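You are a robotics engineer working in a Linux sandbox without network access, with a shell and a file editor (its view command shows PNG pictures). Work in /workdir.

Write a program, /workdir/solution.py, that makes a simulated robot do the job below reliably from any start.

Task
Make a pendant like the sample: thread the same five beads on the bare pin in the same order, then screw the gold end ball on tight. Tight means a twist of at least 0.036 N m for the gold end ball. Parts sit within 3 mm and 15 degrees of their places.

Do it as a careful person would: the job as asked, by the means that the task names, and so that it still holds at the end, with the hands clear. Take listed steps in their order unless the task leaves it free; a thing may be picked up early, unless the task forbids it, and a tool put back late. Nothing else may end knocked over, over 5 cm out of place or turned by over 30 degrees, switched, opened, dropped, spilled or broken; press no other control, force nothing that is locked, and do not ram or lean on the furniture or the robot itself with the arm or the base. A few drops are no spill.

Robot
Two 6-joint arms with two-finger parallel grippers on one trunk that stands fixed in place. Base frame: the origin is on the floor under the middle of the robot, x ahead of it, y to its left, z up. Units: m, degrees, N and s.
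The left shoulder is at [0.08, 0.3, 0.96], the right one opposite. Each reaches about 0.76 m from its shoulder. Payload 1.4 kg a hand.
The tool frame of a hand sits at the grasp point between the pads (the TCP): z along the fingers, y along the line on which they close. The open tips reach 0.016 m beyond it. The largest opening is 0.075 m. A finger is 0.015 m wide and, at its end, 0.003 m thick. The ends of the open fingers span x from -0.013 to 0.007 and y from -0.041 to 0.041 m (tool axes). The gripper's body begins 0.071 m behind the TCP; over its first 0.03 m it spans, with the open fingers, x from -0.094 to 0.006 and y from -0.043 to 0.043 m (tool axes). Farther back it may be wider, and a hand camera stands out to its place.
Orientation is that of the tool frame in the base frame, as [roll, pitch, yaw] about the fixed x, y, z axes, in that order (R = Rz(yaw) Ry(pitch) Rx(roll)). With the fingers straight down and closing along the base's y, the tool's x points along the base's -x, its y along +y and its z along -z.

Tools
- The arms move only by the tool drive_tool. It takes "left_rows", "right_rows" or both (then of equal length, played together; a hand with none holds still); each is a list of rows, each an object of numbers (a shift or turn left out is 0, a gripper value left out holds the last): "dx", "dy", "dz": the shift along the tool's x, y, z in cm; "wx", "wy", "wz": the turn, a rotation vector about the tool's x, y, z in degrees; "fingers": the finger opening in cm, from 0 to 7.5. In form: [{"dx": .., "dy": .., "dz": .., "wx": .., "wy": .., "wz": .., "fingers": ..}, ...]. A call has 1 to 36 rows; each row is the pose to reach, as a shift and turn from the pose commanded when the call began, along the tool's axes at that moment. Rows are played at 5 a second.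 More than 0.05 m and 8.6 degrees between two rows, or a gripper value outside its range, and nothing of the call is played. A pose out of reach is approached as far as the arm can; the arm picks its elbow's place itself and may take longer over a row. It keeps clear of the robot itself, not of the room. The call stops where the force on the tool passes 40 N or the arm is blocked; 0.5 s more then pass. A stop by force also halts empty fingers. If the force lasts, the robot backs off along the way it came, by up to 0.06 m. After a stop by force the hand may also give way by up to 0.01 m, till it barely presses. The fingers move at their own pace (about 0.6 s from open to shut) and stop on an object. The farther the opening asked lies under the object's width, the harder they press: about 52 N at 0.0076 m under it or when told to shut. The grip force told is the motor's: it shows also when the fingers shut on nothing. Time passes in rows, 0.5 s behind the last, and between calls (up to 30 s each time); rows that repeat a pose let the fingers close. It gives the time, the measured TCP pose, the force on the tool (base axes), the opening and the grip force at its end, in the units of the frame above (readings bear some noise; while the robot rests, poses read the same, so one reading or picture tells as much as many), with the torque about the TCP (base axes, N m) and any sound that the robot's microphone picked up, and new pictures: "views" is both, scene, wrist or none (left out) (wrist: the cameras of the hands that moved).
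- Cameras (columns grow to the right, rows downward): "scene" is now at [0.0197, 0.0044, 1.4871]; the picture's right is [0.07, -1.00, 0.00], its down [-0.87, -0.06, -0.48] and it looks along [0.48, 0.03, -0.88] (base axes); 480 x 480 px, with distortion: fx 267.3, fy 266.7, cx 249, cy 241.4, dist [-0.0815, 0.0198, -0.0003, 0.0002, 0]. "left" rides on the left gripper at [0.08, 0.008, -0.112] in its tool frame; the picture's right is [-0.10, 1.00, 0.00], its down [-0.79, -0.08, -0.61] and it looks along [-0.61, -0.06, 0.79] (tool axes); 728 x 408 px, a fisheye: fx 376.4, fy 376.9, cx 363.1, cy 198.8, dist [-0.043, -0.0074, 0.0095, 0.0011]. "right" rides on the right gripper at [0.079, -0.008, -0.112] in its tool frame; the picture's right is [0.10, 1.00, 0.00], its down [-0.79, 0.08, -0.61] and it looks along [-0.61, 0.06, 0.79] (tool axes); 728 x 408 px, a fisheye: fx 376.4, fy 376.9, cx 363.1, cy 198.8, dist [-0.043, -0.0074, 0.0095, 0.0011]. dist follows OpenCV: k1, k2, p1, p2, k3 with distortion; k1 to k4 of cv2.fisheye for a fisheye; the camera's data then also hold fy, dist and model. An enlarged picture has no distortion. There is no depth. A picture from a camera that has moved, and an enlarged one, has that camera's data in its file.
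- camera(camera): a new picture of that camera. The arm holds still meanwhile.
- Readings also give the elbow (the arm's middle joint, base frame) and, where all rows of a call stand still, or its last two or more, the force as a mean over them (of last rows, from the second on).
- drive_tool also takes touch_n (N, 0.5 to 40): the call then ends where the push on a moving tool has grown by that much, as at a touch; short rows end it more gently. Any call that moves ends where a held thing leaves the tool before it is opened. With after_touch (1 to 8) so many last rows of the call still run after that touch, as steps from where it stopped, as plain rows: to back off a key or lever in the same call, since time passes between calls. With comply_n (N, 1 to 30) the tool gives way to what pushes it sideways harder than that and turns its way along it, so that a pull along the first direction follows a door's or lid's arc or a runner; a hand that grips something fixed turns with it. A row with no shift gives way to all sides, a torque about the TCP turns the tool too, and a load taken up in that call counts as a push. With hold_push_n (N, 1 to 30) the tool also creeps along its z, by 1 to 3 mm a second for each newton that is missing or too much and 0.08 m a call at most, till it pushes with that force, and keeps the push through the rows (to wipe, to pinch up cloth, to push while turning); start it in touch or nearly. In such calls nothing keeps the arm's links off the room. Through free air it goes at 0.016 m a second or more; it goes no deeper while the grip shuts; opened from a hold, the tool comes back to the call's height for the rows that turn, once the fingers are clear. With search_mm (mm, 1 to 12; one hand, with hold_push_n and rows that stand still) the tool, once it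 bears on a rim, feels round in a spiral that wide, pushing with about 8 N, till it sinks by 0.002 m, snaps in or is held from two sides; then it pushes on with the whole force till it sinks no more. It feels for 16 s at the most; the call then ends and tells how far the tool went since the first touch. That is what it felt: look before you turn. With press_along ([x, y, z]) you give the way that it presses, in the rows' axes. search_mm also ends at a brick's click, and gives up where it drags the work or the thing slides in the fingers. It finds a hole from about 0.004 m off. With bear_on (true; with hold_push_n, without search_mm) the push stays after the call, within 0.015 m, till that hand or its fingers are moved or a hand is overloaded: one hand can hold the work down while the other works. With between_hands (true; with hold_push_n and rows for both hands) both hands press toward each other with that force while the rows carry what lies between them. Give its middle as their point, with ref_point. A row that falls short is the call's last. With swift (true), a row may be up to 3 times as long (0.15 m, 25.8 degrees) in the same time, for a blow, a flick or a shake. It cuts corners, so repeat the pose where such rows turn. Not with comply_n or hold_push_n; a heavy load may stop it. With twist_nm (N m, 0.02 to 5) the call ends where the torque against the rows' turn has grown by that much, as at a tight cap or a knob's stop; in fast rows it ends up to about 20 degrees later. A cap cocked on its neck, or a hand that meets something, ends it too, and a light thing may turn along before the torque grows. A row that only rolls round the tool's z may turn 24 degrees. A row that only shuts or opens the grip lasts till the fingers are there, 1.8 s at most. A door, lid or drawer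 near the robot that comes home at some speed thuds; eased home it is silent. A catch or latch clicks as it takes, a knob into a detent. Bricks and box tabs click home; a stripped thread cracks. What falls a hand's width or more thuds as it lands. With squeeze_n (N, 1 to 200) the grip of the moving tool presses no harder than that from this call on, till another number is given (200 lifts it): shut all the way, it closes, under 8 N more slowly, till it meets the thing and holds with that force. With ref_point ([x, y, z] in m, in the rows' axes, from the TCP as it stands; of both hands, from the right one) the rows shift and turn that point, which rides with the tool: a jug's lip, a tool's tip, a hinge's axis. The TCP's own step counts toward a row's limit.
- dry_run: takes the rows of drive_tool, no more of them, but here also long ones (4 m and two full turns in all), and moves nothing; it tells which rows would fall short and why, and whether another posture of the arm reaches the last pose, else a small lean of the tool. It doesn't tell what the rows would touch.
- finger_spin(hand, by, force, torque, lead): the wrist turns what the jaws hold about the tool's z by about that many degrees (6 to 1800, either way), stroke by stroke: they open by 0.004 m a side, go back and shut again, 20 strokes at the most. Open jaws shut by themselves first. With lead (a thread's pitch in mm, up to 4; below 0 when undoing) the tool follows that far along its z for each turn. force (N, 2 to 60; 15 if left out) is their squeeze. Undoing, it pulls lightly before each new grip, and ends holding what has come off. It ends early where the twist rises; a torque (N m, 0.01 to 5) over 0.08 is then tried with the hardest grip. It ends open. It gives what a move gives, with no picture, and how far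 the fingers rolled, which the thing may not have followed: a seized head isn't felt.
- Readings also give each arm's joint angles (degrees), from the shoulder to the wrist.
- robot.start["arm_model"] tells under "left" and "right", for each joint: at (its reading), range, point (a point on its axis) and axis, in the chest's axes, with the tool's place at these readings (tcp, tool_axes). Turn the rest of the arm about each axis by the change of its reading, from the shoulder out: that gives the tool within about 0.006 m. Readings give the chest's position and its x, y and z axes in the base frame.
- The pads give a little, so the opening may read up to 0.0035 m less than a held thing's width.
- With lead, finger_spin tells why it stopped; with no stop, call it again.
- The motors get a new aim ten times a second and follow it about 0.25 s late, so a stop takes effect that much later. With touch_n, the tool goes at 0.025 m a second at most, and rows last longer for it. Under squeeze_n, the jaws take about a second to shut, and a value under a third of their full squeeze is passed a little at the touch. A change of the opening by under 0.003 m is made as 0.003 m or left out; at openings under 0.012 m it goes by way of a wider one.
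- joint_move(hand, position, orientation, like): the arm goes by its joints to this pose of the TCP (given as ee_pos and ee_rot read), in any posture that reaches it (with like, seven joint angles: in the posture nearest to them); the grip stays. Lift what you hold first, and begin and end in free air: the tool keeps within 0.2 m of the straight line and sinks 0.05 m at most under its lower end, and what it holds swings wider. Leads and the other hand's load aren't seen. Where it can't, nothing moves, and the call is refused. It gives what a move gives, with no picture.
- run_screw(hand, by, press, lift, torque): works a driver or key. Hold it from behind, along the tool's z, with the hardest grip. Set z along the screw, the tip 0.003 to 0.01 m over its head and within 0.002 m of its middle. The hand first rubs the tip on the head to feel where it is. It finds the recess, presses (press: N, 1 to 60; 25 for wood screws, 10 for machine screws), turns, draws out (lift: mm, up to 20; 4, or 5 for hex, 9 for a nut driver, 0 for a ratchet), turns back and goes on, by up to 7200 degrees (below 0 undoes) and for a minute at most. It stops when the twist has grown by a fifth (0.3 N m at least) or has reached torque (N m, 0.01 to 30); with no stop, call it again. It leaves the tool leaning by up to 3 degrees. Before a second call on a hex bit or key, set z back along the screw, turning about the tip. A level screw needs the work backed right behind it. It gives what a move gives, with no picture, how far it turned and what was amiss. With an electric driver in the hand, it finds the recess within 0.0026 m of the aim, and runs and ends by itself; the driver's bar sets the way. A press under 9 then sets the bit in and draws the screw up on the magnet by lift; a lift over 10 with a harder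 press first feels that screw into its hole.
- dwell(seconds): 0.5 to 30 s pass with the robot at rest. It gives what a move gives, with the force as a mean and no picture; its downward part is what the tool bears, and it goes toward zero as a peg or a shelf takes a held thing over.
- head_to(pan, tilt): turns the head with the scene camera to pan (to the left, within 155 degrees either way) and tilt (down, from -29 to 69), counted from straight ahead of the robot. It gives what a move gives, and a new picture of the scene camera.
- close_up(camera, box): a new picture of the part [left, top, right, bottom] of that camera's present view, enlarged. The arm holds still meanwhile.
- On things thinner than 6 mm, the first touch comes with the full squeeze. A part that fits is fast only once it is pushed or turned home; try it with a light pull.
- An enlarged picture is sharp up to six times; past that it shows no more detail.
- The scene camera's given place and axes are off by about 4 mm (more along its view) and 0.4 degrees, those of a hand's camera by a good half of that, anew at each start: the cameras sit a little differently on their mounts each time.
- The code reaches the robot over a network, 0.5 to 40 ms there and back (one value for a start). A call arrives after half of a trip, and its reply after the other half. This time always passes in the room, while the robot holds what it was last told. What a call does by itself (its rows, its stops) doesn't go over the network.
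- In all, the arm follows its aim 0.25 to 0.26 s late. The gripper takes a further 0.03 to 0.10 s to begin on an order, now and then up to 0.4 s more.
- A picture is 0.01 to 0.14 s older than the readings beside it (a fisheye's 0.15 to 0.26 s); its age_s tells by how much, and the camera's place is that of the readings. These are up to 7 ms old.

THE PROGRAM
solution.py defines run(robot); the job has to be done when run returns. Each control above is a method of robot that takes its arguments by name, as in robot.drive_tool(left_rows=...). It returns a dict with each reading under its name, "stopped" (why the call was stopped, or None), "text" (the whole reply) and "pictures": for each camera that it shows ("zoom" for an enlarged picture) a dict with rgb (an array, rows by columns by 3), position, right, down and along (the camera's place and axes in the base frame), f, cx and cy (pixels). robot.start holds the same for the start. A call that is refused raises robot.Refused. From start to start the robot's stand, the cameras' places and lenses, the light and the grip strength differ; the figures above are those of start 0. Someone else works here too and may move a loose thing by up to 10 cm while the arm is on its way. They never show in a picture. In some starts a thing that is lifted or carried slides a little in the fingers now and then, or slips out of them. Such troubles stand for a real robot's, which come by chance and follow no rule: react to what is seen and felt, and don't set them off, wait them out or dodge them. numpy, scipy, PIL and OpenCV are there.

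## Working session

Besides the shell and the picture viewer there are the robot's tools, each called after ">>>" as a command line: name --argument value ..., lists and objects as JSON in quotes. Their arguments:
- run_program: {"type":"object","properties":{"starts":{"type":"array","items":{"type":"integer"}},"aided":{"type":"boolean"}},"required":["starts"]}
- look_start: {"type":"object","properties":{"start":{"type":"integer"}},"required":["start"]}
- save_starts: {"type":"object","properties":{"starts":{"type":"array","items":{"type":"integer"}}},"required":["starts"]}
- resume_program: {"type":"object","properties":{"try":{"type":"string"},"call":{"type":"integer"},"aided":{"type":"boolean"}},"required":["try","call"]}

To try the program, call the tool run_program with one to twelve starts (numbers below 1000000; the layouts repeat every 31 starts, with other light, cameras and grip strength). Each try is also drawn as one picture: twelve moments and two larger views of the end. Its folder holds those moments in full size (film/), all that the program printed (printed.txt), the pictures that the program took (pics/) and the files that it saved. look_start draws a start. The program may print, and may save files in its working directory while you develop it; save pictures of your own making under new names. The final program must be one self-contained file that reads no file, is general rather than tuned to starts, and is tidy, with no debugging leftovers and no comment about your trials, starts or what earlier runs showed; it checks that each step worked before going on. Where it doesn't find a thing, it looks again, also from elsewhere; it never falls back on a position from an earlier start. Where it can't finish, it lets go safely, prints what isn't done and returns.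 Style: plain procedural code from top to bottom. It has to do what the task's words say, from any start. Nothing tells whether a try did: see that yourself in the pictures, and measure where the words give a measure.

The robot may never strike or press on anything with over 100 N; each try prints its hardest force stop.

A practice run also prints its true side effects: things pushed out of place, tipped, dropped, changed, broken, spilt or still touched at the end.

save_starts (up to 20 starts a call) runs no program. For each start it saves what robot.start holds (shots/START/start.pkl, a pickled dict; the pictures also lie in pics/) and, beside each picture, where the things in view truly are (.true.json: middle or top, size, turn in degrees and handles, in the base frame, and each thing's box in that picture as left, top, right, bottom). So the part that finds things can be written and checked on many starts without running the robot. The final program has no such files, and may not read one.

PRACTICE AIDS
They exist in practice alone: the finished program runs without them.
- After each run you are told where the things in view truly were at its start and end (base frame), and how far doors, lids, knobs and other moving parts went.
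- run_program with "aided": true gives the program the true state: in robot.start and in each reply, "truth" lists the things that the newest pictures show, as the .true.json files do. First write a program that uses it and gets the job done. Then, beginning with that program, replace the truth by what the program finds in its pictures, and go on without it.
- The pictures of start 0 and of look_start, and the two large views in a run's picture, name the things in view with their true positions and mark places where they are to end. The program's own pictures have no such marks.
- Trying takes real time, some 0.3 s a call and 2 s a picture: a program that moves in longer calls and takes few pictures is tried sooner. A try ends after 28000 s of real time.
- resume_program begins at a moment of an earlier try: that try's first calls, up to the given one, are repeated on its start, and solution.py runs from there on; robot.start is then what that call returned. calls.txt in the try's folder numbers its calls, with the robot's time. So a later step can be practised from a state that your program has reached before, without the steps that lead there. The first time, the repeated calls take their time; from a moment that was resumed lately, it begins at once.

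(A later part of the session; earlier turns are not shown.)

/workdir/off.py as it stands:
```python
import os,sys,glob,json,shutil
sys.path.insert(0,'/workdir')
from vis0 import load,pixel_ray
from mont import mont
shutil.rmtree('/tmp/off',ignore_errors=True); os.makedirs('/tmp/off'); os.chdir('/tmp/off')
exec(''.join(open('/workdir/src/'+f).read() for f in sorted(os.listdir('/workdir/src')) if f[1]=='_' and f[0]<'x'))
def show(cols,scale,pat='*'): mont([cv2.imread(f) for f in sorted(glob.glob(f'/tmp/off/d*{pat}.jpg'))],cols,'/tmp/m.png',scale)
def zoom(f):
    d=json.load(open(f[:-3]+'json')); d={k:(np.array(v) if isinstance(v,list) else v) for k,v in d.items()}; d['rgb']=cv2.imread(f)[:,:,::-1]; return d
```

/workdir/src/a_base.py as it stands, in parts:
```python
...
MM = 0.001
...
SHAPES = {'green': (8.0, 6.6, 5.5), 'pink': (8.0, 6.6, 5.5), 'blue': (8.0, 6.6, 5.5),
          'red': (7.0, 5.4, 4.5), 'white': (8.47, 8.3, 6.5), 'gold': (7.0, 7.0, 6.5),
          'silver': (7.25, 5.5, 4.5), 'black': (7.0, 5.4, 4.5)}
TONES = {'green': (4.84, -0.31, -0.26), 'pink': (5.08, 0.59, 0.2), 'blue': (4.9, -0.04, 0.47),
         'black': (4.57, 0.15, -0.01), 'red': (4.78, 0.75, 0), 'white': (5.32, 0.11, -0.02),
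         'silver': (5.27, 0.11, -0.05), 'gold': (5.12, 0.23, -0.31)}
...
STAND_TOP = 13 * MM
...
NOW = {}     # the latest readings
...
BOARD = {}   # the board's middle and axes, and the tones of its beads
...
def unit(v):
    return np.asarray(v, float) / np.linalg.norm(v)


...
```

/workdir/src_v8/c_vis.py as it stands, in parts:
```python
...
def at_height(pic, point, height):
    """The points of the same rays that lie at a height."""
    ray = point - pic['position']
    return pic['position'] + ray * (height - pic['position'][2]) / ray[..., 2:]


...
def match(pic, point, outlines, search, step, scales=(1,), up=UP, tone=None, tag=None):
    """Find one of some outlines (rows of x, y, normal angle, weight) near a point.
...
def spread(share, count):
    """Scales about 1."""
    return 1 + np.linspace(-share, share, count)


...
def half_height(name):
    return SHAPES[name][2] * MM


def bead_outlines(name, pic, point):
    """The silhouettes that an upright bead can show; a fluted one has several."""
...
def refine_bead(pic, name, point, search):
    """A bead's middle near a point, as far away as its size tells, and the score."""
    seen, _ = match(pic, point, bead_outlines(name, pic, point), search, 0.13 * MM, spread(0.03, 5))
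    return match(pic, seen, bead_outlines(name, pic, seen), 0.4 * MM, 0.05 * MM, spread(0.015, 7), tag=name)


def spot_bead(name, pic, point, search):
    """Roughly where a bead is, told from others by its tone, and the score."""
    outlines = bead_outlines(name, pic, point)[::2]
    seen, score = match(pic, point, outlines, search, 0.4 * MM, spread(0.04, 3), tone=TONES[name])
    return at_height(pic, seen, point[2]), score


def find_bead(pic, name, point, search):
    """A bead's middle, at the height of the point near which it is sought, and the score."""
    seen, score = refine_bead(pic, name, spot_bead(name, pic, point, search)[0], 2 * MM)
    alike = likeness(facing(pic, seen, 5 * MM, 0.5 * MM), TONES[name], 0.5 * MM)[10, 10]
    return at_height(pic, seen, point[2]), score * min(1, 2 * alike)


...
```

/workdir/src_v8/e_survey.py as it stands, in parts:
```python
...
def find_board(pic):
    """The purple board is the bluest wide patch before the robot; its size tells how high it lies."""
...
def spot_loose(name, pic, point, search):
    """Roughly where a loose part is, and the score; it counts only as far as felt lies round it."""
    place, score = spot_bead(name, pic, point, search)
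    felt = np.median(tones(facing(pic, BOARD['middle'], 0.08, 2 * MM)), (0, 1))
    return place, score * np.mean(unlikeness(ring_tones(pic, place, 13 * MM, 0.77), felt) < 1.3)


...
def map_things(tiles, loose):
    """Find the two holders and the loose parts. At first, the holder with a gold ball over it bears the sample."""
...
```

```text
truly, parts that move: terminal zero key slides from 0 (shut) to 2 (open) mm: -0 at the start, -0 to -0 on the way, -0 at the end; terminal clear key slides from 0 (shut) to 2 (open) mm: -0 at the start, -0 to -0 on the way, -0 at the end; terminal enter key slides from 0 (shut) to 2 (open) mm: -0 at the start, -0 to -0 on the way, -0 at the end; terminal eight key slides from 0 (shut) to 2 (open) mm: -0 at the start, -0 to -0 on the way, -0 at the end; terminal seven key slides from 0 (shut) to 2 (open) mm: -0 at the start, -0 to -0 on the way, -0 at the end; terminal nine key slides from 0 (shut) to 2 (open) mm: -0 at the start, -0 to -0 on the way, -0 at the end; packing drawer slides from 0 (shut) to 280 (open) mm: 0 at the start, 0 to 0 on the way, 0 at the end; pink ring box lid turns from 0 (shut) to 100 (open) degrees: -0 at the start, -0 to -0 on the way, -0 at the end
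Done: green, silver, white, pink, black and the gold ball, screwed tight.

start 217013: the program ran to its end; ended at 778 s after 525 calls; force stops 0; side effects: none; picture: runs/044_start217013/film.png
truly, at the start (base frame, m): green glass bead middle [0.505, 0.01, 0.824], turned -90.0 degrees; fluted silver bead middle [0.425, -0.21, 0.823], turned -90.0 degrees; white pearl bead middle [0.43, 0.055, 0.825], turned -90.0 degrees; pink glass bead middle [0.505, 0.055, 0.824], turned -90.0 degrees; black glass bead middle [0.43, -0.035, 0.823], turned -90.0 degrees; gold end ball middle [0.425, -0.255, 0.826], turned -90.0 degrees; sample pendant middle [0.525, -0.235, 0.861], turned -90.0 degrees; red glass bead middle [0.425, -0.165, 0.823], turned -90.0 degrees; bare pendant pin middle [0.475, -0.1, 0.857], turned -90.0 degrees; bead board middle [0.475, -0.1, 0.816], turned -90.0 degrees; terminal enter key middle [0.651, -0.274, 0.827], slid to -0.0 (shut 0.0, open 0.002); terminal zero key middle [0.651, -0.25, 0.827], slid to -0.0 (shut 0.0, open 0.002); terminal clear key middle [0.651, -0.226, 0.827], slid to -0.0 (shut 0.0, open 0.002); terminal nine key middle [0.672, -0.274, 0.827], slid to -0.0 (shut 0.0, open 0.002); terminal eight key middle [0.672, -0.25, 0.827], slid to -0.0 (shut 0.0, open 0.002); packing drawer middle [0.553, 0.15, 0.699], slid to 0.0 (shut 0.0, open 0.28)
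truly, at the end (base frame, m): green glass bead middle [0.476, -0.1, 0.841], turned 3.0 degrees; fluted silver bead middle [0.475, -0.101, 0.851], turned 60.0 degrees; white pearl bead middle [0.475, -0.1, 0.862], turned -43.0 degrees; pink glass bead middle [0.475, -0.1, 0.874], turned 115.0 degrees; black glass bead middle [0.475, -0.1, 0.884], turned 151.0 degrees; gold end ball middle [0.475, -0.1, 0.895], turned -23.0 degrees; sample pendant middle [0.525, -0.235, 0.861], turned -90.0 degrees; red glass bead middle [0.425, -0.165, 0.823], turned -90.0 degrees; bare pendant pin middle [0.475, -0.1, 0.857], turned -92.0 degrees; terminal enter key middle [0.651, -0.274, 0.827], slid to -0.0 (shut 0.0, open 0.002); bead board middle [0.475, -0.1, 0.816], turned -90.0 degrees; terminal zero key middle [0.651, -0.25, 0.827], slid to -0.0 (shut 0.0, open 0.002); terminal nine key middle [0.672, -0.274, 0.827], slid to -0.0 (shut 0.0, open 0.002); terminal clear key middle [0.651, -0.226, 0.827], slid to -0.0 (shut 0.0, open 0.002); terminal eight key middle [0.672, -0.25, 0.827], slid to -0.0 (shut 0.0, open 0.002); terminal six key middle [0.693, -0.274, 0.827], slid to -0.0 (shut 0.0, open 0.002)
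truly, parts that move: terminal enter key slides from 0 (shut) to 2 (open) mm: -0 at the start, -0 to -0 on the way, -0 at the end; terminal zero key slides from 0 (shut) to 2 (open) mm: -0 at the start, -0 to -0 on the way, -0 at the end; terminal clear key slides from 0 (shut) to 2 (open) mm: -0 at the start, -0 to -0 on the way, -0 at the end; terminal nine key slides from 0 (shut) to 2 (open) mm: -0 at the start, -0 to -0 on the way, -0 at the end; terminal eight key slides from 0 (shut) to 2 (open) mm: -0 at the start, -0 to -0 on the way, -0 at the end; packing drawer slides from 0 (shut) to 280 (open) mm: 0 at the start, 0 to 0 on the way, 0 at the end; terminal seven key slides from 0 (shut) to 2 (open) mm: -0 at the start, -0 to -0 on the way, -0 at the end; pink ring box lid turns from 0 (shut) to 100 (open) degrees: -0 at the start, -0 to -0 on the way, -0 at the end
Done: green, silver, white, pink, black and the gold ball, screwed tight.

start 341009: the program ran to its end; ended at 492 s after 292 calls; force stops 0; side effects: none; picture: runs/044_start341009/film.png
truly, at the start (base frame, m): green glass bead middle [0.455, 0.11, 0.824], turned -90.0 degrees; fluted silver bead middle [0.375, -0.11, 0.823], turned -90.0 degrees; white pearl bead middle [0.38, 0.155, 0.825], turned -90.0 degrees; pink glass bead middle [0.455, 0.155, 0.824], turned -90.0 degrees; black glass bead middle [0.38, 0.065, 0.823], turned -90.0 degrees; gold end ball middle [0.375, -0.155, 0.826], turned -90.0 degrees; sample pendant middle [0.475, -0.135, 0.861], turned -90.0 degrees; blue glass bead middle [0.38, 0.11, 0.824], turned -90.0 degrees; packing drawer middle [0.503, 0.25, 0.699], slid to 0.0 (shut 0.0, open 0.28); red glass bead middle [0.375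, -0.065, 0.823], turned -90.0 degrees; terminal enter key middle [0.601, -0.174, 0.827], slid to -0.0 (shut 0.0, open 0.002); terminal zero key middle [0.601, -0.15, 0.827], slid to -0.0 (shut 0.0, open 0.002); terminal nine key middle [0.622, -0.174, 0.827], slid to -0.0 (shut 0.0, open 0.002); terminal clear key middle [0.601, -0.126, 0.827], slid to -0.0 (shut 0.0, open 0.002); terminal eight key middle [0.622, -0.15, 0.827], slid to -0.0 (shut 0.0, open 0.002); terminal six key middle [0.643, -0.174, 0.827], slid to -0.0 (shut 0.0, open 0.002)
truly, at the end (base frame, m): green glass bead middle [0.425, 0.0, 0.841], turned -91.0 degrees; fluted silver bead middle [0.424, 0.0, 0.851], turned -89.0 degrees; white pearl bead middle [0.425, 0.001, 0.862], turned -93.0 degrees; pink glass bead middle [0.425, 0.0, 0.874], turned -108.0 degrees; black glass bead middle [0.342, 0.028, 0.813], turned -100.0 degrees; gold end ball middle [0.375, -0.155, 0.826], turned -90.0 degrees; blue glass bead middle [0.38, 0.11, 0.824], turned -90.0 degrees; sample pendant middle [0.475, -0.135, 0.861], turned -90.0 degrees; packing drawer middle [0.503, 0.25, 0.699], slid to 0.0 (shut 0.0, open 0.28); red glass bead middle [0.375, -0.065, 0.823], turned -90.0 degrees; terminal enter key middle [0.601, -0.174, 0.827], slid to -0.0 (shut 0.0, open 0.002); terminal zero key middle [0.601, -0.15, 0.827], slid to -0.0 (shut 0.0, open 0.002); terminal nine key middle [0.622, -0.174, 0.827], slid to -0.0 (shut 0.0, open 0.002); terminal eight key middle [0.622, -0.15, 0.827], slid to -0.0 (shut 0.0, open 0.002); terminal clear key middle [0.601, -0.126, 0.827], slid to -0.0 (shut 0.0, open 0.002); terminal six key middle [0.643, -0.174, 0.827], slid to -0.0 (shut 0.0, open 0.002)
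truly, parts that move: packing drawer slides from 0 (shut) to 280 (open) mm: 0 at the start, 0 to 0 on the way, 0 at the end; terminal enter key slides from 0 (shut) to 2 (open) mm: -0 at the start, -0 to -0 on the way, -0 at the end; terminal zero key slides from 0 (shut) to 2 (open) mm: -0 at the start, -0 to -0 on the way, -0 at the end; terminal nine key slides from 0 (shut) to 2 (open) mm: -0 at the start, -0 to -0 on the way, -0 at the end; terminal clear key slides from 0 (shut) to 2 (open) mm: -0 at the start, -0 to -0 on the way, -0 at the end; terminal eight key slides from 0 (shut) to 2 (open) mm: -0 at the start, -0 to -0 on the way, -0 at the end; terminal six key slides from 0 (shut) to 2 (open) mm: -0 at the start, -0 to -0 on the way, -0 at the end; terminal seven key slides from 0 (shut) to 2 (open) mm: -0 at the start, -0 to -0 on the way, -0 at the end
the left arm was stopped: stopped in row 7 (left hand): the held thing left the tool; the commanded pose is now the measured one; looking again
the black part is nowhere on the board; looking again
the black part is nowhere on the board; looking again
the black part is nowhere on the board; looking again
the black part is nowhere on the board; looking again
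the black part is nowhere on the board; looking again
Not done: the black part could not be put in its place.
Still to be put in place: black, gold end ball.

start 465010: the program ran to its end; ended at 788 s after 529 calls; force stops 0; side effects: none; picture: runs/044_start465010/film.png
truly, at the start (base frame, m): green glass bead middle [0.505, 0.16, 0.824], turned -90.0 degrees; fluted silver bead middle [0.425, -0.06, 0.823], turned -90.0 degrees; white pearl bead middle [0.43, 0.205, 0.825], turned -90.0 degrees; pink glass bead middle [0.505, 0.205, 0.824], turned -90.0 degrees; black glass bead middle [0.43, 0.115, 0.823], turned -90.0 degrees; gold end ball middle [0.425, -0.105, 0.826], turned -90.0 degrees; blue glass bead middle [0.43, 0.16, 0.824], turned -90.0 degrees; packing drawer middle [0.553, 0.3, 0.699], slid to 0.0 (shut 0.0, open 0.28); sample pendant middle [0.525, -0.085, 0.861], turned -90.0 degrees; bare pendant pin middle [0.475, 0.05, 0.857], turned -90.0 degrees; bead board middle [0.475, 0.05, 0.816], turned -90.0 degrees; red glass bead middle [0.425, -0.015, 0.823], turned -90.0 degrees; terminal enter key middle [0.651, -0.124, 0.827], slid to -0.0 (shut 0.0, open 0.002); terminal zero key middle [0.651, -0.1, 0.827], slid to -0.0 (shut 0.0, open 0.002); terminal nine key middle [0.672, -0.124, 0.827], slid to -0.0 (shut 0.0, open 0.002); terminal clear key middle [0.651, -0.076, 0.827], slid to -0.0 (shut 0.0, open 0.002)
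truly, at the end (base frame, m): green glass bead middle [0.475, 0.05, 0.841], turned -96.0 degrees; fluted silver bead middle [0.475, 0.05, 0.851], turned -82.0 degrees; white pearl bead middle [0.476, 0.05, 0.862], turned -108.0 degrees; pink glass bead middle [0.476, 0.05, 0.874], turned -121.0 degrees; black glass bead middle [0.476, 0.049, 0.884], turned -104.0 degrees; gold end ball middle [0.475, 0.05, 0.895], turned 125.0 degrees; blue glass bead middle [0.43, 0.16, 0.824], turned -90.0 degrees; packing drawer middle [0.553, 0.3, 0.699], slid to 0.0 (shut 0.0, open 0.28); bare pendant pin middle [0.475, 0.05, 0.857], turned -92.0 degrees; sample pendant middle [0.525, -0.085, 0.861], turned -90.0 degrees; bead board middle [0.475, 0.05, 0.816], turned -90.0 degrees; red glass bead middle [0.425, -0.015, 0.823], turned -90.0 degrees
truly, parts that move: packing drawer slides from 0 (shut) to 280 (open) mm: 0 at the start, 0 to 0 on the way, 0 at the end; terminal enter key slides from 0 (shut) to 2 (open) mm: -0 at the start, -0 to -0 on the way, -0 at the end; terminal zero key slides from 0 (shut) to 2 (open) mm: -0 at the start, -0 to -0 on the way, -0 at the end; terminal nine key slides from 0 (shut) to 2 (open) mm: -0 at the start, -0 to -0 on the way, -0 at the end; terminal clear key slides from 0 (shut) to 2 (open) mm: -0 at the start, -0 to -0 on the way, -0 at the end; terminal eight key slides from 0 (shut) to 2 (open) mm: -0 at the start, -0 to -0 on the way, -0 at the end; terminal six key slides from 0 (shut) to 2 (open) mm: -0 at the start, -0 to -0 on the way, -0 at the end; terminal seven key slides from 0 (shut) to 2 (open) mm: -0 at the start, -0 to -0 on the way, -0 at the end
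Done: green, silver, white, pink, black and the gold ball, screwed tight.

start 620011: the program ran to its end; ended at 754 s after 496 calls; force stops 0; side effects: none; picture: runs/044_start620011/film.png
truly, at the start (base frame, m): green glass bead middle [0.455, 0.16, 0.824], turned -90.0 degrees; fluted silver bead middle [0.375, -0.06, 0.823], turned -90.0 degrees; white pearl bead middle [0.38, 0.205, 0.825], turned -90.0 degrees; pink glass bead middle [0.455, 0.205, 0.824], turned -90.0 degrees; black glass bead middle [0.38, 0.115, 0.823], turned -90.0 degrees; gold end ball middle [0.375, -0.105, 0.826], turned -90.0 degrees; blue glass bead middle [0.38, 0.16, 0.824], turned -90.0 degrees; packing drawer middle [0.503, 0.3, 0.699], slid to 0.0 (shut 0.0, open 0.28); sample pendant middle [0.475, -0.085, 0.861], turned -90.0 degrees; bare pendant pin middle [0.425, 0.05, 0.857], turned -90.0 degrees; bead board middle [0.425, 0.05, 0.816], turned -90.0 degrees; terminal enter key middle [0.601, -0.124, 0.827], slid to -0.0 (shut 0.0, open 0.002); terminal nine key middle [0.622, -0.124, 0.827], slid to -0.0 (shut 0.0, open 0.002); terminal zero key middle [0.601, -0.1, 0.827], slid to -0.0 (shut 0.0, open 0.002); red glass bead middle [0.375, -0.015, 0.823], turned -90.0 degrees; terminal eight key middle [0.622, -0.1, 0.827], slid to -0.0 (shut 0.0, open 0.002)
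truly, at the end (base frame, m): green glass bead middle [0.426, 0.05, 0.841], turned -103.0 degrees; fluted silver bead middle [0.425, 0.05, 0.851], turned -81.0 degrees; white pearl bead middle [0.426, 0.049, 0.862], turned -105.0 degrees; pink glass bead middle [0.425, 0.05, 0.874], turned -116.0 degrees; black glass bead middle [0.426, 0.05, 0.884], turned -98.0 degrees; gold end ball middle [0.425, 0.05, 0.895], turned -166.0 degrees; blue glass bead middle [0.38, 0.16, 0.824], turned -90.0 degrees; packing drawer middle [0.503, 0.3, 0.699], slid to 0.0 (shut 0.0, open 0.28); sample pendant middle [0.475, -0.085, 0.861], turned -90.0 degrees; bare pendant pin middle [0.425, 0.05, 0.857], turned -92.0 degrees; bead board middle [0.425, 0.05, 0.816], turned -90.0 degrees; terminal enter key middle [0.601, -0.124, 0.827], slid to -0.0 (shut 0.0, open 0.002); red glass bead middle [0.375, -0.015, 0.823], turned -90.0 degrees; terminal nine key middle [0.622, -0.124, 0.827], slid to -0.0 (shut 0.0, open 0.002); terminal zero key middle [0.601, -0.1, 0.827], slid to -0.0 (shut 0.0, open 0.002); terminal six key middle [0.643, -0.124, 0.827], slid to -0.0 (shut 0.0, open 0.002)
truly, parts that move: packing drawer slides from 0 (shut) to 280 (open) mm: 0 at the start, 0 to 0 on the way, 0 at the end; terminal enter key slides from 0 (shut) to 2 (open) mm: -0 at the start, -0 to -0 on the way, -0 at the end; terminal nine key slides from 0 (shut) to 2 (open) mm: -0 at the start, -0 to -0 on the way, -0 at the end; terminal zero key slides from 0 (shut) to 2 (open) mm: -0 at the start, -0 to -0 on the way, -0 at the end; terminal eight key slides from 0 (shut) to 2 (open) mm: -0 at the start, -0 to -0 on the way, -0 at the end; terminal six key slides from 0 (shut) to 2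 (open) mm: -0 at the start, -0 to -0 on the way, -0 at the end; terminal clear key slides from 0 (shut) to 2 (open) mm: -0 at the start, -0 to -0 on the way, -0 at the end; terminal five key slides from 0 (shut) to 2 (open) mm: -0 at the start, -0 to -0 on the way, -0 at the end
Done: green, silver, white, pink, black and the gold ball, screwed tight.

start 837022: the program ran to its end; ended at 795 s after 506 calls; force stops 0; side effects: none; picture: runs/044_start837022/film.png
truly, at the start (base frame, m): green glass bead middle [0.555, 0.11, 0.824], turned -90.0 degrees; fluted silver bead middle [0.475, -0.11, 0.823], turned -90.0 degrees; white pearl bead middle [0.48, 0.155, 0.825], turned -90.0 degrees; pink glass bead middle [0.555, 0.155, 0.824], turned -90.0 degrees; black glass bead middle [0.48, 0.065, 0.823], turned -90.0 degrees; gold end ball middle [0.475, -0.155, 0.826], turned -90.0 degrees; blue glass bead middle [0.48, 0.11, 0.824], turned -90.0 degrees; sample pendant middle [0.575, -0.135, 0.861], turned -90.0 degrees; red glass bead middle [0.475, -0.065, 0.823], turned -90.0 degrees; packing drawer middle [0.603, 0.25, 0.699], slid to 0.0 (shut 0.0, open 0.28); bare pendant pin middle [0.525, 0.0, 0.857], turned -90.0 degrees; bead board middle [0.525, 0.0, 0.816], turned -90.0 degrees; terminal enter key middle [0.701, -0.174, 0.827], slid to -0.0 (shut 0.0, open 0.002); terminal zero key middle [0.701, -0.15, 0.827], slid to -0.0 (shut 0.0, open 0.002); terminal nine key middle [0.722, -0.174, 0.827], slid to -0.0 (shut 0.0, open 0.002); terminal clear key middle [0.701, -0.126, 0.827], slid to -0.0 (shut 0.0, open 0.002)
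truly, at the end (base frame, m): green glass bead middle [0.526, 0.0, 0.841], turned -100.0 degrees; fluted silver bead middle [0.526, -0.001, 0.851], turned -84.0 degrees; white pearl bead middle [0.526, -0.001, 0.862], turned -24.0 degrees; pink glass bead middle [0.526, 0.0, 0.874], turned -113.0 degrees; black glass bead middle [0.525, 0.0, 0.884], turned -99.0 degrees; gold end ball middle [0.525, 0.0, 0.895], turned -160.0 degrees; blue glass bead middle [0.48, 0.11, 0.824], turned -90.0 degrees; sample pendant middle [0.575, -0.135, 0.861], turned -90.0 degrees; red glass bead middle [0.475, -0.065, 0.823], turned -90.0 degrees; packing drawer middle [0.603, 0.25, 0.699], slid to 0.0 (shut 0.0, open 0.28)
truly, parts that move: packing drawer slides from 0 (shut) to 280 (open) mm: 0 at the start, 0 to 0 on the way, 0 at the end; terminal enter key slides from 0 (shut) to 2 (open) mm: -0 at the start, -0 to -0 on the way, -0 at the end; terminal zero key slides from 0 (shut) to 2 (open) mm: -0 at the start, -0 to -0 on the way, -0 at the end; terminal nine key slides from 0 (shut) to 2 (open) mm: -0 at the start, -0 to -0 on the way, -0 at the end; terminal clear key slides from 0 (shut) to 2 (open) mm: -0 at the start, -0 to -0 on the way, -0 at the end; terminal eight key slides from 0 (shut) to 2 (open) mm: -0 at the start, -0 to -0 on the way, -0 at the end; terminal seven key slides from 0 (shut) to 2 (open) mm: -0 at the start, -0 to -0 on the way, -0 at the end; pink ring box lid turns from 0 (shut) to 100 (open) degrees: -0 at the start, -0 to -0 on the way, -0 at the end
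Done: green, silver, white, pink, black and the gold ball, screwed tight.
```

```bash
cd /workdir/runs/044_start341009; ls; tail -60 calls.txt | cut -c1-200; ls pics | sort -n | tail -50 | tr '\n' ' '
```

```text
calls.txt
film
film.png
pics
printed.txt
solution.py
233 371.2 s close_up
234 371.2 s close_up
235 377.9 s head_to
236 378.1 s close_up
237 378.3 s close_up
238 378.3 s close_up
239 385.1 s head_to
240 385.3 s close_up
241 385.4 s close_up
242 385.5 s close_up
243 391.8 s head_to
244 392.0 s close_up
245 392.1 s close_up
246 392.1 s close_up
247 402.5 s drive_tool
248 402.6 s close_up
249 403.6 s drive_tool
250 408.8 s drive_tool
251 410.1 s head_to
252 410.3 s close_up
253 410.6 s close_up
254 410.6 s close_up
255 417.3 s head_to
256 417.5 s close_up
257 417.6 s close_up
258 417.7 s close_up
259 423.9 s head_to
260 424.1 s close_up
261 424.2 s close_up
262 424.3 s close_up
263 430.9 s head_to
264 431.1 s close_up
265 431.2 s close_up
266 431.2 s close_up
267 441.6 s drive_tool
268 441.6 s close_up
269 442.7 s drive_tool
270 447.9 s drive_tool
271 449.5 s head_to
272 449.7 s close_up
273 449.9 s close_up
274 449.9 s close_up
275 457.2 s head_to
276 457.4 s close_up
277 457.5 s close_up
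278 457.6 s close_up
279 465.2 s head_to
280 465.4 s close_up
281 465.5 s close_up
282 465.5 s close_up
283 472.2 s head_to
284 472.4 s close_up
285 472.5 s close_up
286 472.5 s close_up
287 483.4 s drive_tool
288 483.4 s close_up
289 485.0 s drive_tool
290 485.9 s drive_tool
291 491.1 s drive_tool
292 492.2 s drive_tool
293_zoom.json 293_zoom.png 294_zoom.json 294_zoom.png 295_zoom.json 295_zoom.png 296_scene.json 296_scene.png 297_zoom.json 297_zoom.png 298_zoom.json 298_zoom.png 299_zoom.json 299_zoom.png 301_zoom.json 301_zoom.png 304_scene.json 304_scene.png 305_zoom.json 305_zoom.png 306_zoom.json 306_zoom.png 307_zoom.json 307_zoom.png 308_scene.json 308_scene.png 309_zoom.json 309_zoom.png 310_zoom.json 310_zoom.png 311_zoom.json 311_zoom.png 312_scene.json 312_scene.png 313_zoom.json 313_zoom.png 314_zoom.json 314_zoom.png 315_zoom.json 315_zoom.png 316_scene.json 316_scene.png 317_zoom.json 317_zoom.png 318_zoom.json 318_zoom.png 319_zoom.json 319_zoom.png 321_zoom.json 321_zoom.png 
```

View /workdir/runs/044_start341009/film.png

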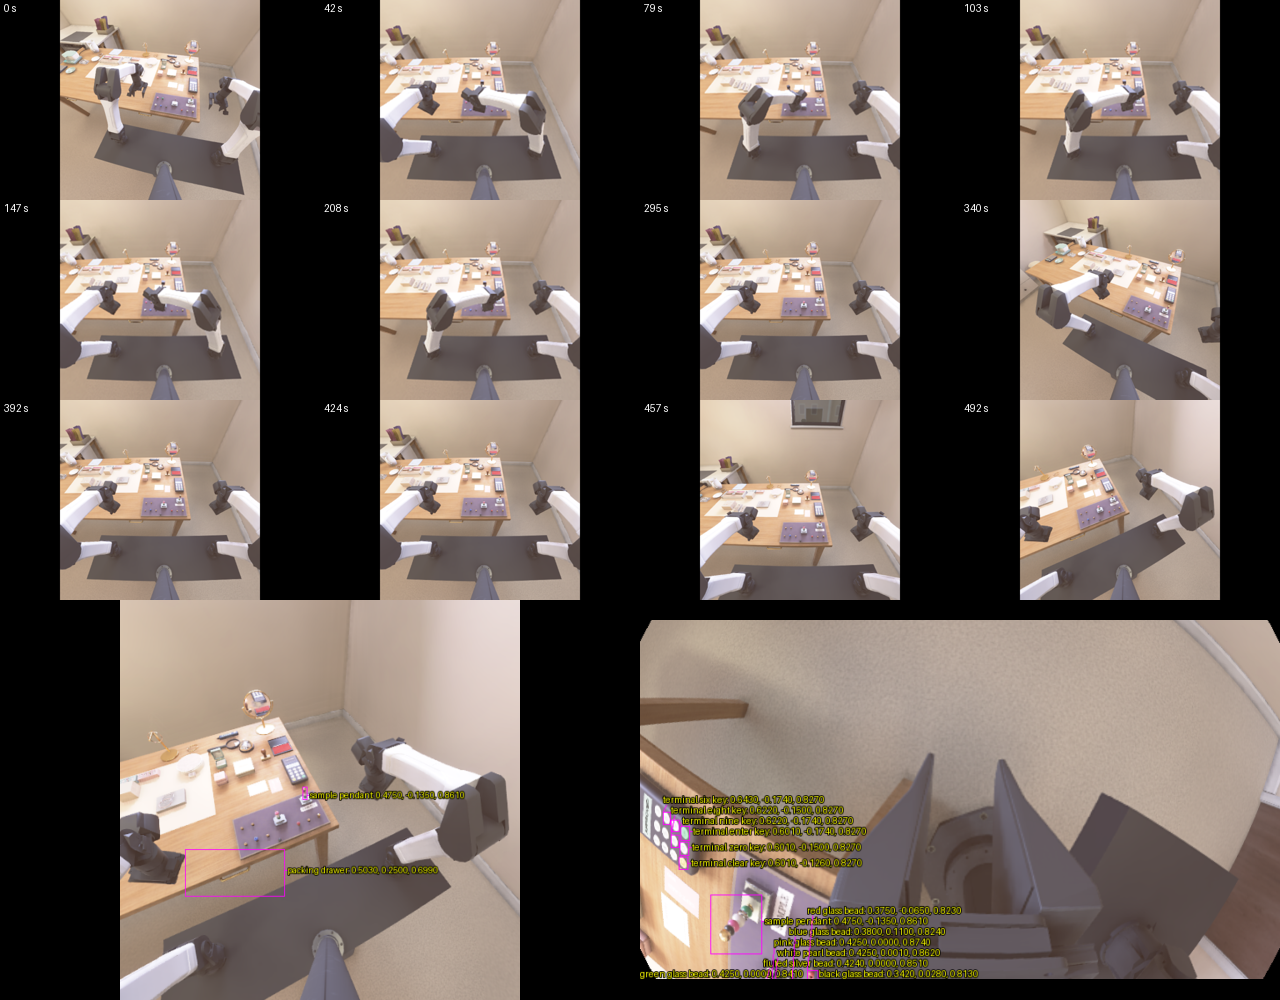

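```bash
cd /workdir/runs/044_start341009; sed -n 175,200p calls.txt | cut -c1-200; ls pics | sort -n | grep png | sed -n '/^20[0-9]/,$p' | head -40 | tr '\n' ' '; cat /workdir/mont.py; cat /workdir/src/x18.py /workdir/src/x19.py
```

```text
175 265.2 s drive_tool
176 265.2 s close_up
177 267.0 s drive_tool
178 269.5 s drive_tool
179 269.6 s close_up
180 272.2 s drive_tool
181 272.2 s close_up
182 274.6 s drive_tool
183 276.6 s drive_tool
184 280.5 s drive_tool
185 282.3 s drive_tool
186 282.3 s close_up
187 283.8 s drive_tool
188 285.9 s drive_tool
189 288.9 s drive_tool
190 293.8 s drive_tool
191 294.9 s head_to
192 295.0 s close_up
193 295.1 s close_up
194 295.2 s close_up
195 301.5 s head_to
196 301.7 s close_up
197 301.9 s close_up
198 301.9 s close_up
199 308.4 s head_to
200 308.5 s close_up
200_zoom.png 203_zoom.png 207_zoom.png 210_zoom.png 212_zoom.png 218_zoom.png 223_scene.png 224_zoom.png 225_zoom.png 226_zoom.png 227_scene.png 228_zoom.png 229_zoom.png 230_zoom.png 231_scene.png 232_zoom.png 233_zoom.png 234_zoom.png 235_scene.png 236_zoom.png 237_zoom.png 238_zoom.png 240_zoom.png 244_scene.png 245_zoom.png 246_zoom.png 247_zoom.png 248_scene.png 249_zoom.png 250_zoom.png 251_zoom.png 252_scene.png 253_zoom.png 254_zoom.png 255_zoom.png 256_scene.png 257_zoom.png 258_zoom.png 259_zoom.png 261_zoom.png import sys,cv2,numpy as np
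def mont(files,cols,out,scale=1.0,label=False):
    ims=[cv2.imread(f) if isinstance(f,str) else f for f in files]
    ims=[cv2.resize(i,None,fx=scale,fy=scale,interpolation=cv2.INTER_AREA) if scale!=1 else i for i in ims]
    h=max(i.shape[0] for i in ims); w=max(i.shape[1] for i in ims)
    rows=(len(ims)+cols-1)//cols
    M=np.zeros((rows*h,cols*w,3),np.uint8)
    for k,i in enumerate(ims):
        M[k//cols*h:k//cols*h+i.shape[0],k%cols*w:k%cols*w+i.shape[1]]=i
        if isinstance(files[k],str): cv2.putText(M,files[k].split('/')[-1][:-4],(k%cols*w+3,k//cols*h+12),0,0.4,(0,255,255),1)
    cv2.imwrite(out,M)
if __name__=='__main__':
    mont(sys.argv[3:],int(sys.argv[1]),'/tmp/m.png',float(sys.argv[2]))
_thread=thread; DROPPED=set()
def thread(robot,hand):
    name=HELD['name']
    if name not in DROPPED:
        DROPPED.add(name); k=len(DROPPED)+LAST.setdefault('k',int(abs(robot.start['left_ee_pos'][0])*1e4)%3)
        if name=='gold' or k%3==0:
            log('INJECT put_down',name); put_down(robot,hand); raise Trouble('injected')
        o=HELD['rest']*[1,1,0]+[0.022,0,0]; o=o*(1-0.028/np.linalg.norm(o))+[0.012*(o[0]<0),0,0]
        rise(robot,hand); glide(robot,hand,[above(PLACES['pin']+o)]); log('INJECT drop',name)
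        set_fingers(robot,hand,0.03); set_fingers(robot,hand,0.0)
    _thread(robot,hand)
_thread=thread; _stroke=stroke; DONE=set(); COUNT=[0]
def thread(robot,hand):
    name=HELD['name']
    if name not in DONE:
        DONE.add(name); k=(len(DONE)+LAST.setdefault('k',int(abs(robot.start['left_ee_pos'][0])*1e4)%4))%4
        if name=='gold' and k==1: k=0
        log('INJECT',name,['put_down','drop','held','after'][k])
        if k==0:
            sight_pin(robot,hand); put_down(robot,hand); raise Trouble('injected put_down')
        if k==1:
            o=(aimed_pose(hand)[0]-PLACES['pin'])*[1,1,0]; o=o*(1-0.03/np.linalg.norm(o))+[0.015*(o[0]<0),0,0]
            rise(robot,hand); glide(robot,hand,[above(PLACES['pin']+o)])
            set_fingers(robot,hand,0.03); set_fingers(robot,hand,0.0)
        if k==2:
            sight_pin(robot,hand); raise Trouble('injected while held')
        if k==3:
            _thread(robot,hand); raise Trouble('injected after release')
    _thread(robot,hand)
def stroke(*a):
    COUNT[0]+=1; out=_stroke(*a)
    if COUNT[0]==9: raise Trouble('injected in screwing')
    return out
```

View /workdir/runs/044_start341009/pics/311_zoom.png

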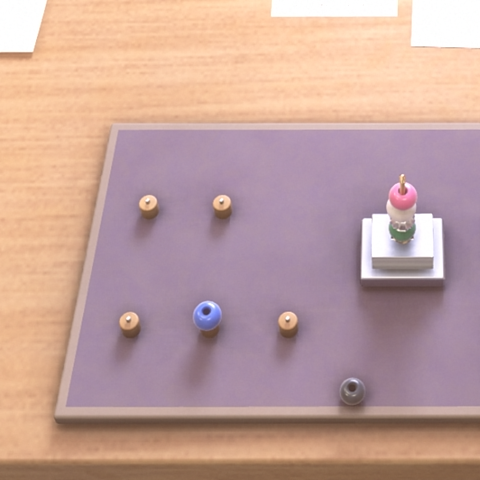

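```bash
cd /workdir; python3 mont.py 3 0.8 runs/044_start341009/pics/{203,207,210,212,218,240}_zoom.png; cat > t_edge.py <<'EOF'
exec(open('/workdir/off.py').read())
def log(*a): print(*a)
keep=lambda *a:None
d='/workdir/runs/044_start341009'
def tiles_at(k): return [zoom(f'{d}/pics/{k+i:03d}_zoom.png') for i in (1,2,3)]
sc=sorted(int(os.path.basename(f).split('_')[0]) for f in glob.glob(d+'/pics/*_scene.png')); print(sc)
NOW['chest position']=[0,0,.96]; BOARD['tones']={}
a=tiles_at(sc[1]); find_board(a[0]) and map_things(a[1:],SHAPES)
for k in sc[2:6]:
    a=tiles_at(k); find_board(a[0]); print(k,BOARD['middle']); map_things(a[1:],['black'])
    for pic in a[1:]:
        p=at_height(pic,np.array([.342,.028,.813]),BOARD['middle'][2]+STAND_TOP+half_height('black'))
        s=spot_bead('black',pic,p,12*MM); print('   spot',s[0]/MM,s[1],spot_loose('black',pic,p,12*MM)[1],(s[0]-BOARD['middle'])@BOARD['axes']/MM,find_bead(pic,'black',s[0],2*MM)[1])
EOF
python3 t_edge.py
```

```text
[0, 9, 223, 227, 231, 235, 244, 248, 252, 256, 264, 268, 272, 276, 284, 288, 292, 296, 304, 308, 312, 316]
board [1.01 1.01]
holder [431.04  -1.35 831.41] 0.77
holder [ 480.75 -135.7   831.41] 0.69
balls [0.01 0.42]
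survey green [461.76 108.43 822.91] 0.64
survey pink [461.35 153.42 822.91] 0.67
survey blue [386.78 108.32 822.91] 0.68
survey red [381.77 -66.36 821.91] 0.66
survey white [386.35 153.3  823.91] 0.79
survey gold [ 381.79 -156.48  823.91] 0.54
survey silver [ 381.16 -111.27  821.91] 0.53
survey black [386.89  63.55 821.91] 0.43
board [1.01 1.01]
223 [ 0.43 -0.    0.8 ]
holder [430.61  -1.31 831.41] 0.72
holder [ 480.73 -135.74  831.41] 0.69
balls [0.09 0.42]
survey black [381.1   62.78 821.91] 0.18
   spot [340.68  25.87 821.91] 0.3763136863708496 0.23841941453577056 [27.38 93.13 17.5 ] 0.37527957558631897
   spot [340.71  25.47 821.91] 0.3610208034515381 0.22894002170097538 [26.98 93.1  17.5 ] 0.3587198853492737
board [1.01 1.01]
227 [ 0.43 -0.    0.8 ]
holder [429.67  -4.18 831.41] 0.7
holder [ 479.62 -138.64  831.41] 0.67
balls [0.08 0.48]
survey black [379.81  59.51 821.91] 0.17
   spot [339.57  22.27 821.91] 0.3612382709980011 0.23075615452833984 [26.56 92.78 17.5 ] 0.3600914478302002
   spot [339.13  22.2  821.91] 0.334046334028244 0.20940941787659084 [26.49 93.22 17.5 ] 0.3318273425102234
board [1.01 1.01]
231 [0.43 0.   0.8 ]
holder [430.41   1.32 831.41] 0.7
holder [ 480.31 -132.85  831.41] 0.68
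balls [0.06 0.42]
survey black [380.54  65.99 821.91] 0.16
   spot [327.56  16.57 821.91] 0.13046465814113617 0.04655663904049256 [ 15.31 105.8   17.5 ] 0.17286519706249237
   spot [340.43  28.81 821.91] 0.38086098432540894 0.24550272508780716 [27.55 92.93 17.5 ] 0.3818226158618927
board [1.01 1.01]
235 [ 0.44 -0.    0.8 ]
holder [432.62  -1.55 831.26] 0.74
holder [ 482.62 -136.37  831.26] 0.64
balls [0.09 0.36]
survey black [383.02  62.89 821.76] 0.16
   spot [342.34  25.62 821.76] 0.37959423661231995 0.24016720138741146 [27.13 92.87 17.5 ] 0.3647192418575287
   spot [342.81  25.26 821.76] 0.37174615263938904 0.23768438679208323 [26.77 92.4  17.5 ] 0.3682132065296173
```

View /tmp/m.png

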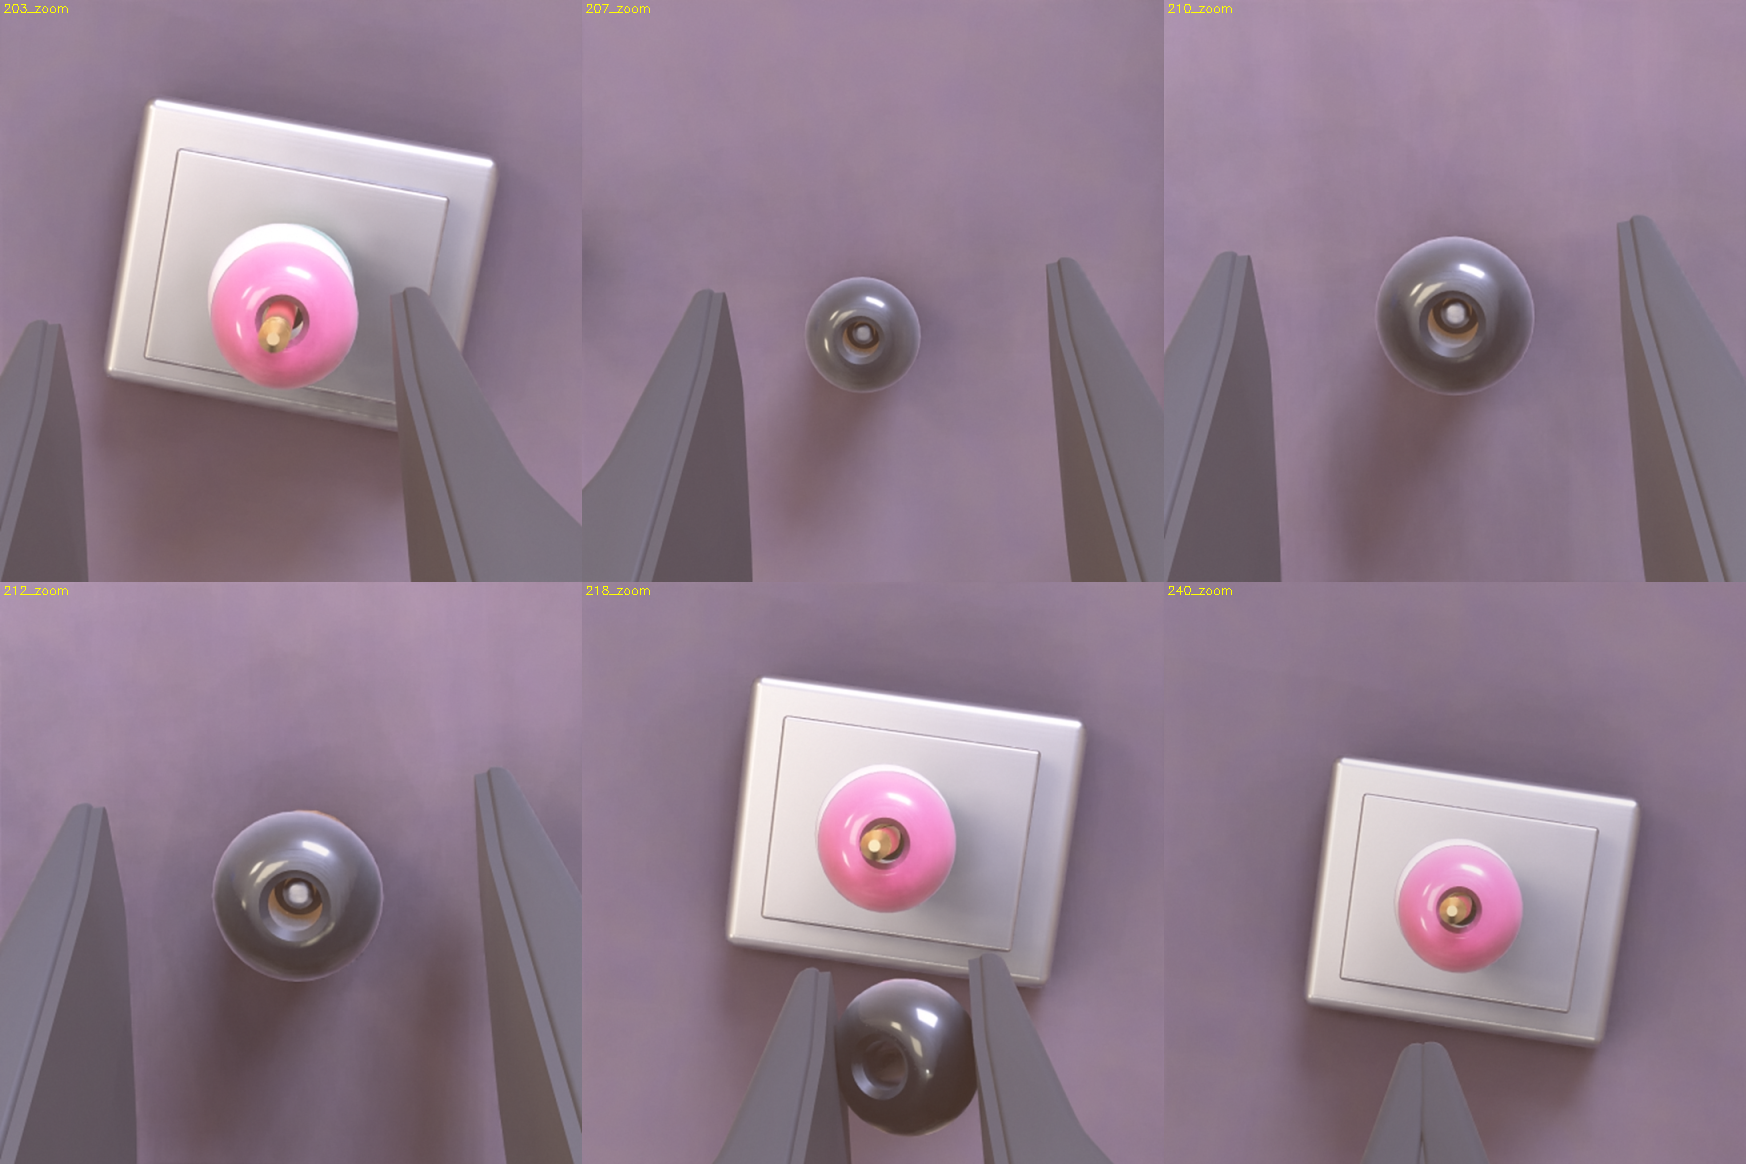

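```bash
cd /workdir; cat > t_edge2.py <<'EOF'
exec(open('/workdir/off.py').read())
keep=lambda *a:None
d='/workdir/runs/044_start341009'
ks=sorted(int(os.path.basename(f).split('_')[0]) for f in glob.glob(d+'/pics/*_zoom.png'))
for k in [k for k in ks if 20<k<222]:
    pic=zoom(f'{d}/pics/{k:03d}_zoom.png')
    if pic['position'][2]>1.2: continue
    best=None
    for name in ('green','silver','white','pink','black'):
        for rng in (0.145,0.16):
            p=pic['position']+unit(pic['along'])*rng
            s,sc=match(pic,p,bead_outlines(name,pic,p)[:1],18*MM,0.4*MM,spread(0.06,5),tone=TONES[name])
            if best is None or sc>best[0]: best=(sc,name,s)
    s,sc=refine_bead(pic,best[1],best[2],1.5*MM); s,sc=refine_bead(pic,best[1],s,1*MM)
    print(k,best[1],round(sc,2),'range',round(np.linalg.norm(s-pic['position'])/MM,1),'cam',pic['position']/MM,'f',round(pic['f']))
EOF
python3 t_edge2.py
```

```text
28 black 0.16 range 149.6 cam [ 421.9  -17.3 1076.6] f 2108
32 green 0.24 range 167.5 cam [ 471.4   96.  1020.5] f 1949
36 green 0.68 range 159.3 cam [468.6 104.1 985.8] f 2199
38 green 0.73 range 146.5 cam [468.7 101.8 975.8] f 2208
41 green 0.78 range 144.4 cam [466.6 103.3 974.9] f 2205
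43 green 0.64 range 148.6 cam [467.6 102.7 976.1] f 2211
50 green 0.55 range 148.0 cam [ 417.7  -18.  1079.1] f 2073
52 green 0.48 range 148.7 cam [ 435.9  -13.9 1070.3] f 2190
55 green 0.48 range 148.7 cam [ 436.7  -12.8 1063.8] f 2193
57 green 0.5 range 148.7 cam [ 436.9  -13.6 1062.8] f 2193
59 green 0.48 range 148.7 cam [ 437.   -14.3 1059.9] f 2196
61 green 0.49 range 148.7 cam [ 437.3  -14.9 1056.5] f 2193
64 green 0.49 range 147.3 cam [ 437.7  -15.2 1053.2] f 2193
66 green 0.49 range 146.5 cam [ 437.9  -16.1 1048.9] f 2190
68 green 0.48 range 147.3 cam [ 438.1  -16.2 1048. ] f 2193
72 black 0.14 range 156.6 cam [ 434.7  -11.  1074.7] f 2164
80 white 0.15 range 183.6 cam [ 405.3 -106.3 1006.2] f 1928
84 black 0.3 range 153.5 cam [ 403.  -111.4  973.3] f 2211
86 white 0.31 range 174.6 cam [ 402.9 -110.8  964.2] f 2220
92 white 0.33 range 181.8 cam [ 433.8    7.6 1064.3] f 2027
95 white 0.27 range 171.1 cam [ 454.4    1.5 1051.8] f 2205
97 white 0.27 range 171.1 cam [ 455.2    2.6 1053.1] f 2208
99 white 0.28 range 183.6 cam [ 455.8    2.2 1050.1] f 2208
102 white 0.28 range 171.9 cam [ 455.7    2.8 1050. ] f 2211
104 white 0.28 range 171.9 cam [ 456.2    2.6 1046.8] f 2211
106 white 0.27 range 171.1 cam [ 456.3    3.3 1040.9] f 2211
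108 black 0.27 range 141.5 cam [ 456.8    3.3 1040.6] f 2211
110 white 0.28 range 171.1 cam [ 457.8    3.9 1036.2] f 2214
112 white 0.29 range 171.1 cam [ 458.1    4.1 1034.1] f 2214
115 white 0.27 range 171.9 cam [ 458.5    4.1 1031.8] f 2214
118 white 0.24 range 169.2 cam [ 454.2   -0.1 1061.8] f 2193
126 silver 0.33 range 164.1 cam [ 397.   144.9 1016.9] f 1922
129 white 0.78 range 156.9 cam [393.4 148.7 987.8] f 2205
131 white 0.8 range 148.0 cam [392.5 146.8 978.7] f 2208
137 white 0.45 range 171.9 cam [ 417.5  -18.  1079.2] f 2070
140 white 0.4 range 173.7 cam [ 435.5  -13.7 1066.6] f 2190
142 white 0.41 range 175.4 cam [ 435.9  -13.  1066.2] f 2190
144 white 0.4 range 174.6 cam [ 437.   -13.1 1067.1] f 2196
146 white 0.41 range 174.6 cam [ 436.8  -13.  1066.5] f 2193
148 white 0.4 range 175.5 cam [ 437.2  -13.3 1064.8] f 2193
151 white 0.41 range 174.6 cam [ 437.6  -14.  1061.3] f 2196
153 white 0.42 range 174.6 cam [ 438.4  -14.1 1059.6] f 2196
155 white 0.42 range 174.6 cam [ 438.5  -15.4 1054.7] f 2196
157 white 0.42 range 173.7 cam [ 438.6  -15.5 1054. ] f 2196
159 white 0.43 range 173.7 cam [ 438.8  -16.7 1048.6] f 2193
161 white 0.43 range 173.7 cam [ 439.   -17.5 1046.2] f 2196
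164 black 0.15 range 140.3 cam [ 435.5  -11.5 1075.2] f 2176
168 pink 0.23 range 166.4 cam [ 471.5  143.6 1019.3] f 1922
171 pink 0.69 range 157.7 cam [469.  152.1 986.3] f 2199
173 pink 0.8 range 145.8 cam [468.1 152.3 975.3] f 2208
175 pink 0.81 range 146.5 cam [467.6 150.  975.7] f 2202
181 pink 0.59 range 147.2 cam [ 417.3  -18.6 1078.4] f 2037
183 pink 0.54 range 148.0 cam [ 435.   -14.3 1067. ] f 2190
186 pink 0.54 range 148.0 cam [ 436.5  -13.9 1065.4] f 2190
188 pink 0.44 range 169.2 cam [ 437.2  -13.6 1064.5] f 2193
190 pink 0.54 range 148.0 cam [ 437.5  -14.8 1059.3] f 2193
192 pink 0.44 range 167.5 cam [ 438.   -15.2 1058.9] f 2193
194 pink 0.45 range 164.2 cam [ 438.1  -15.3 1056.6] f 2193
196 pink 0.45 range 166.6 cam [ 438.6  -17.4 1049.1] f 2193
198 pink 0.45 range 168.3 cam [ 438.8  -17.6 1049.3] f 2193
200 pink 0.44 range 164.1 cam [ 439.6  -17.7 1044.9] f 2193
203 pink 0.24 range 144.4 cam [ 435.3  -12.7 1073.7] f 2181
207 black 0.72 range 186.5 cam [ 394.3   51.  1016.1] f 1919
210 black 0.68 range 158.8 cam [391.9  52.9 985.1] f 2199
212 black 0.6 range 148.8 cam [392.6  52.1 974.9] f 2208
218 black 0.42 range 150.2 cam [ 418.   -18.4 1078.7] f 2073
```

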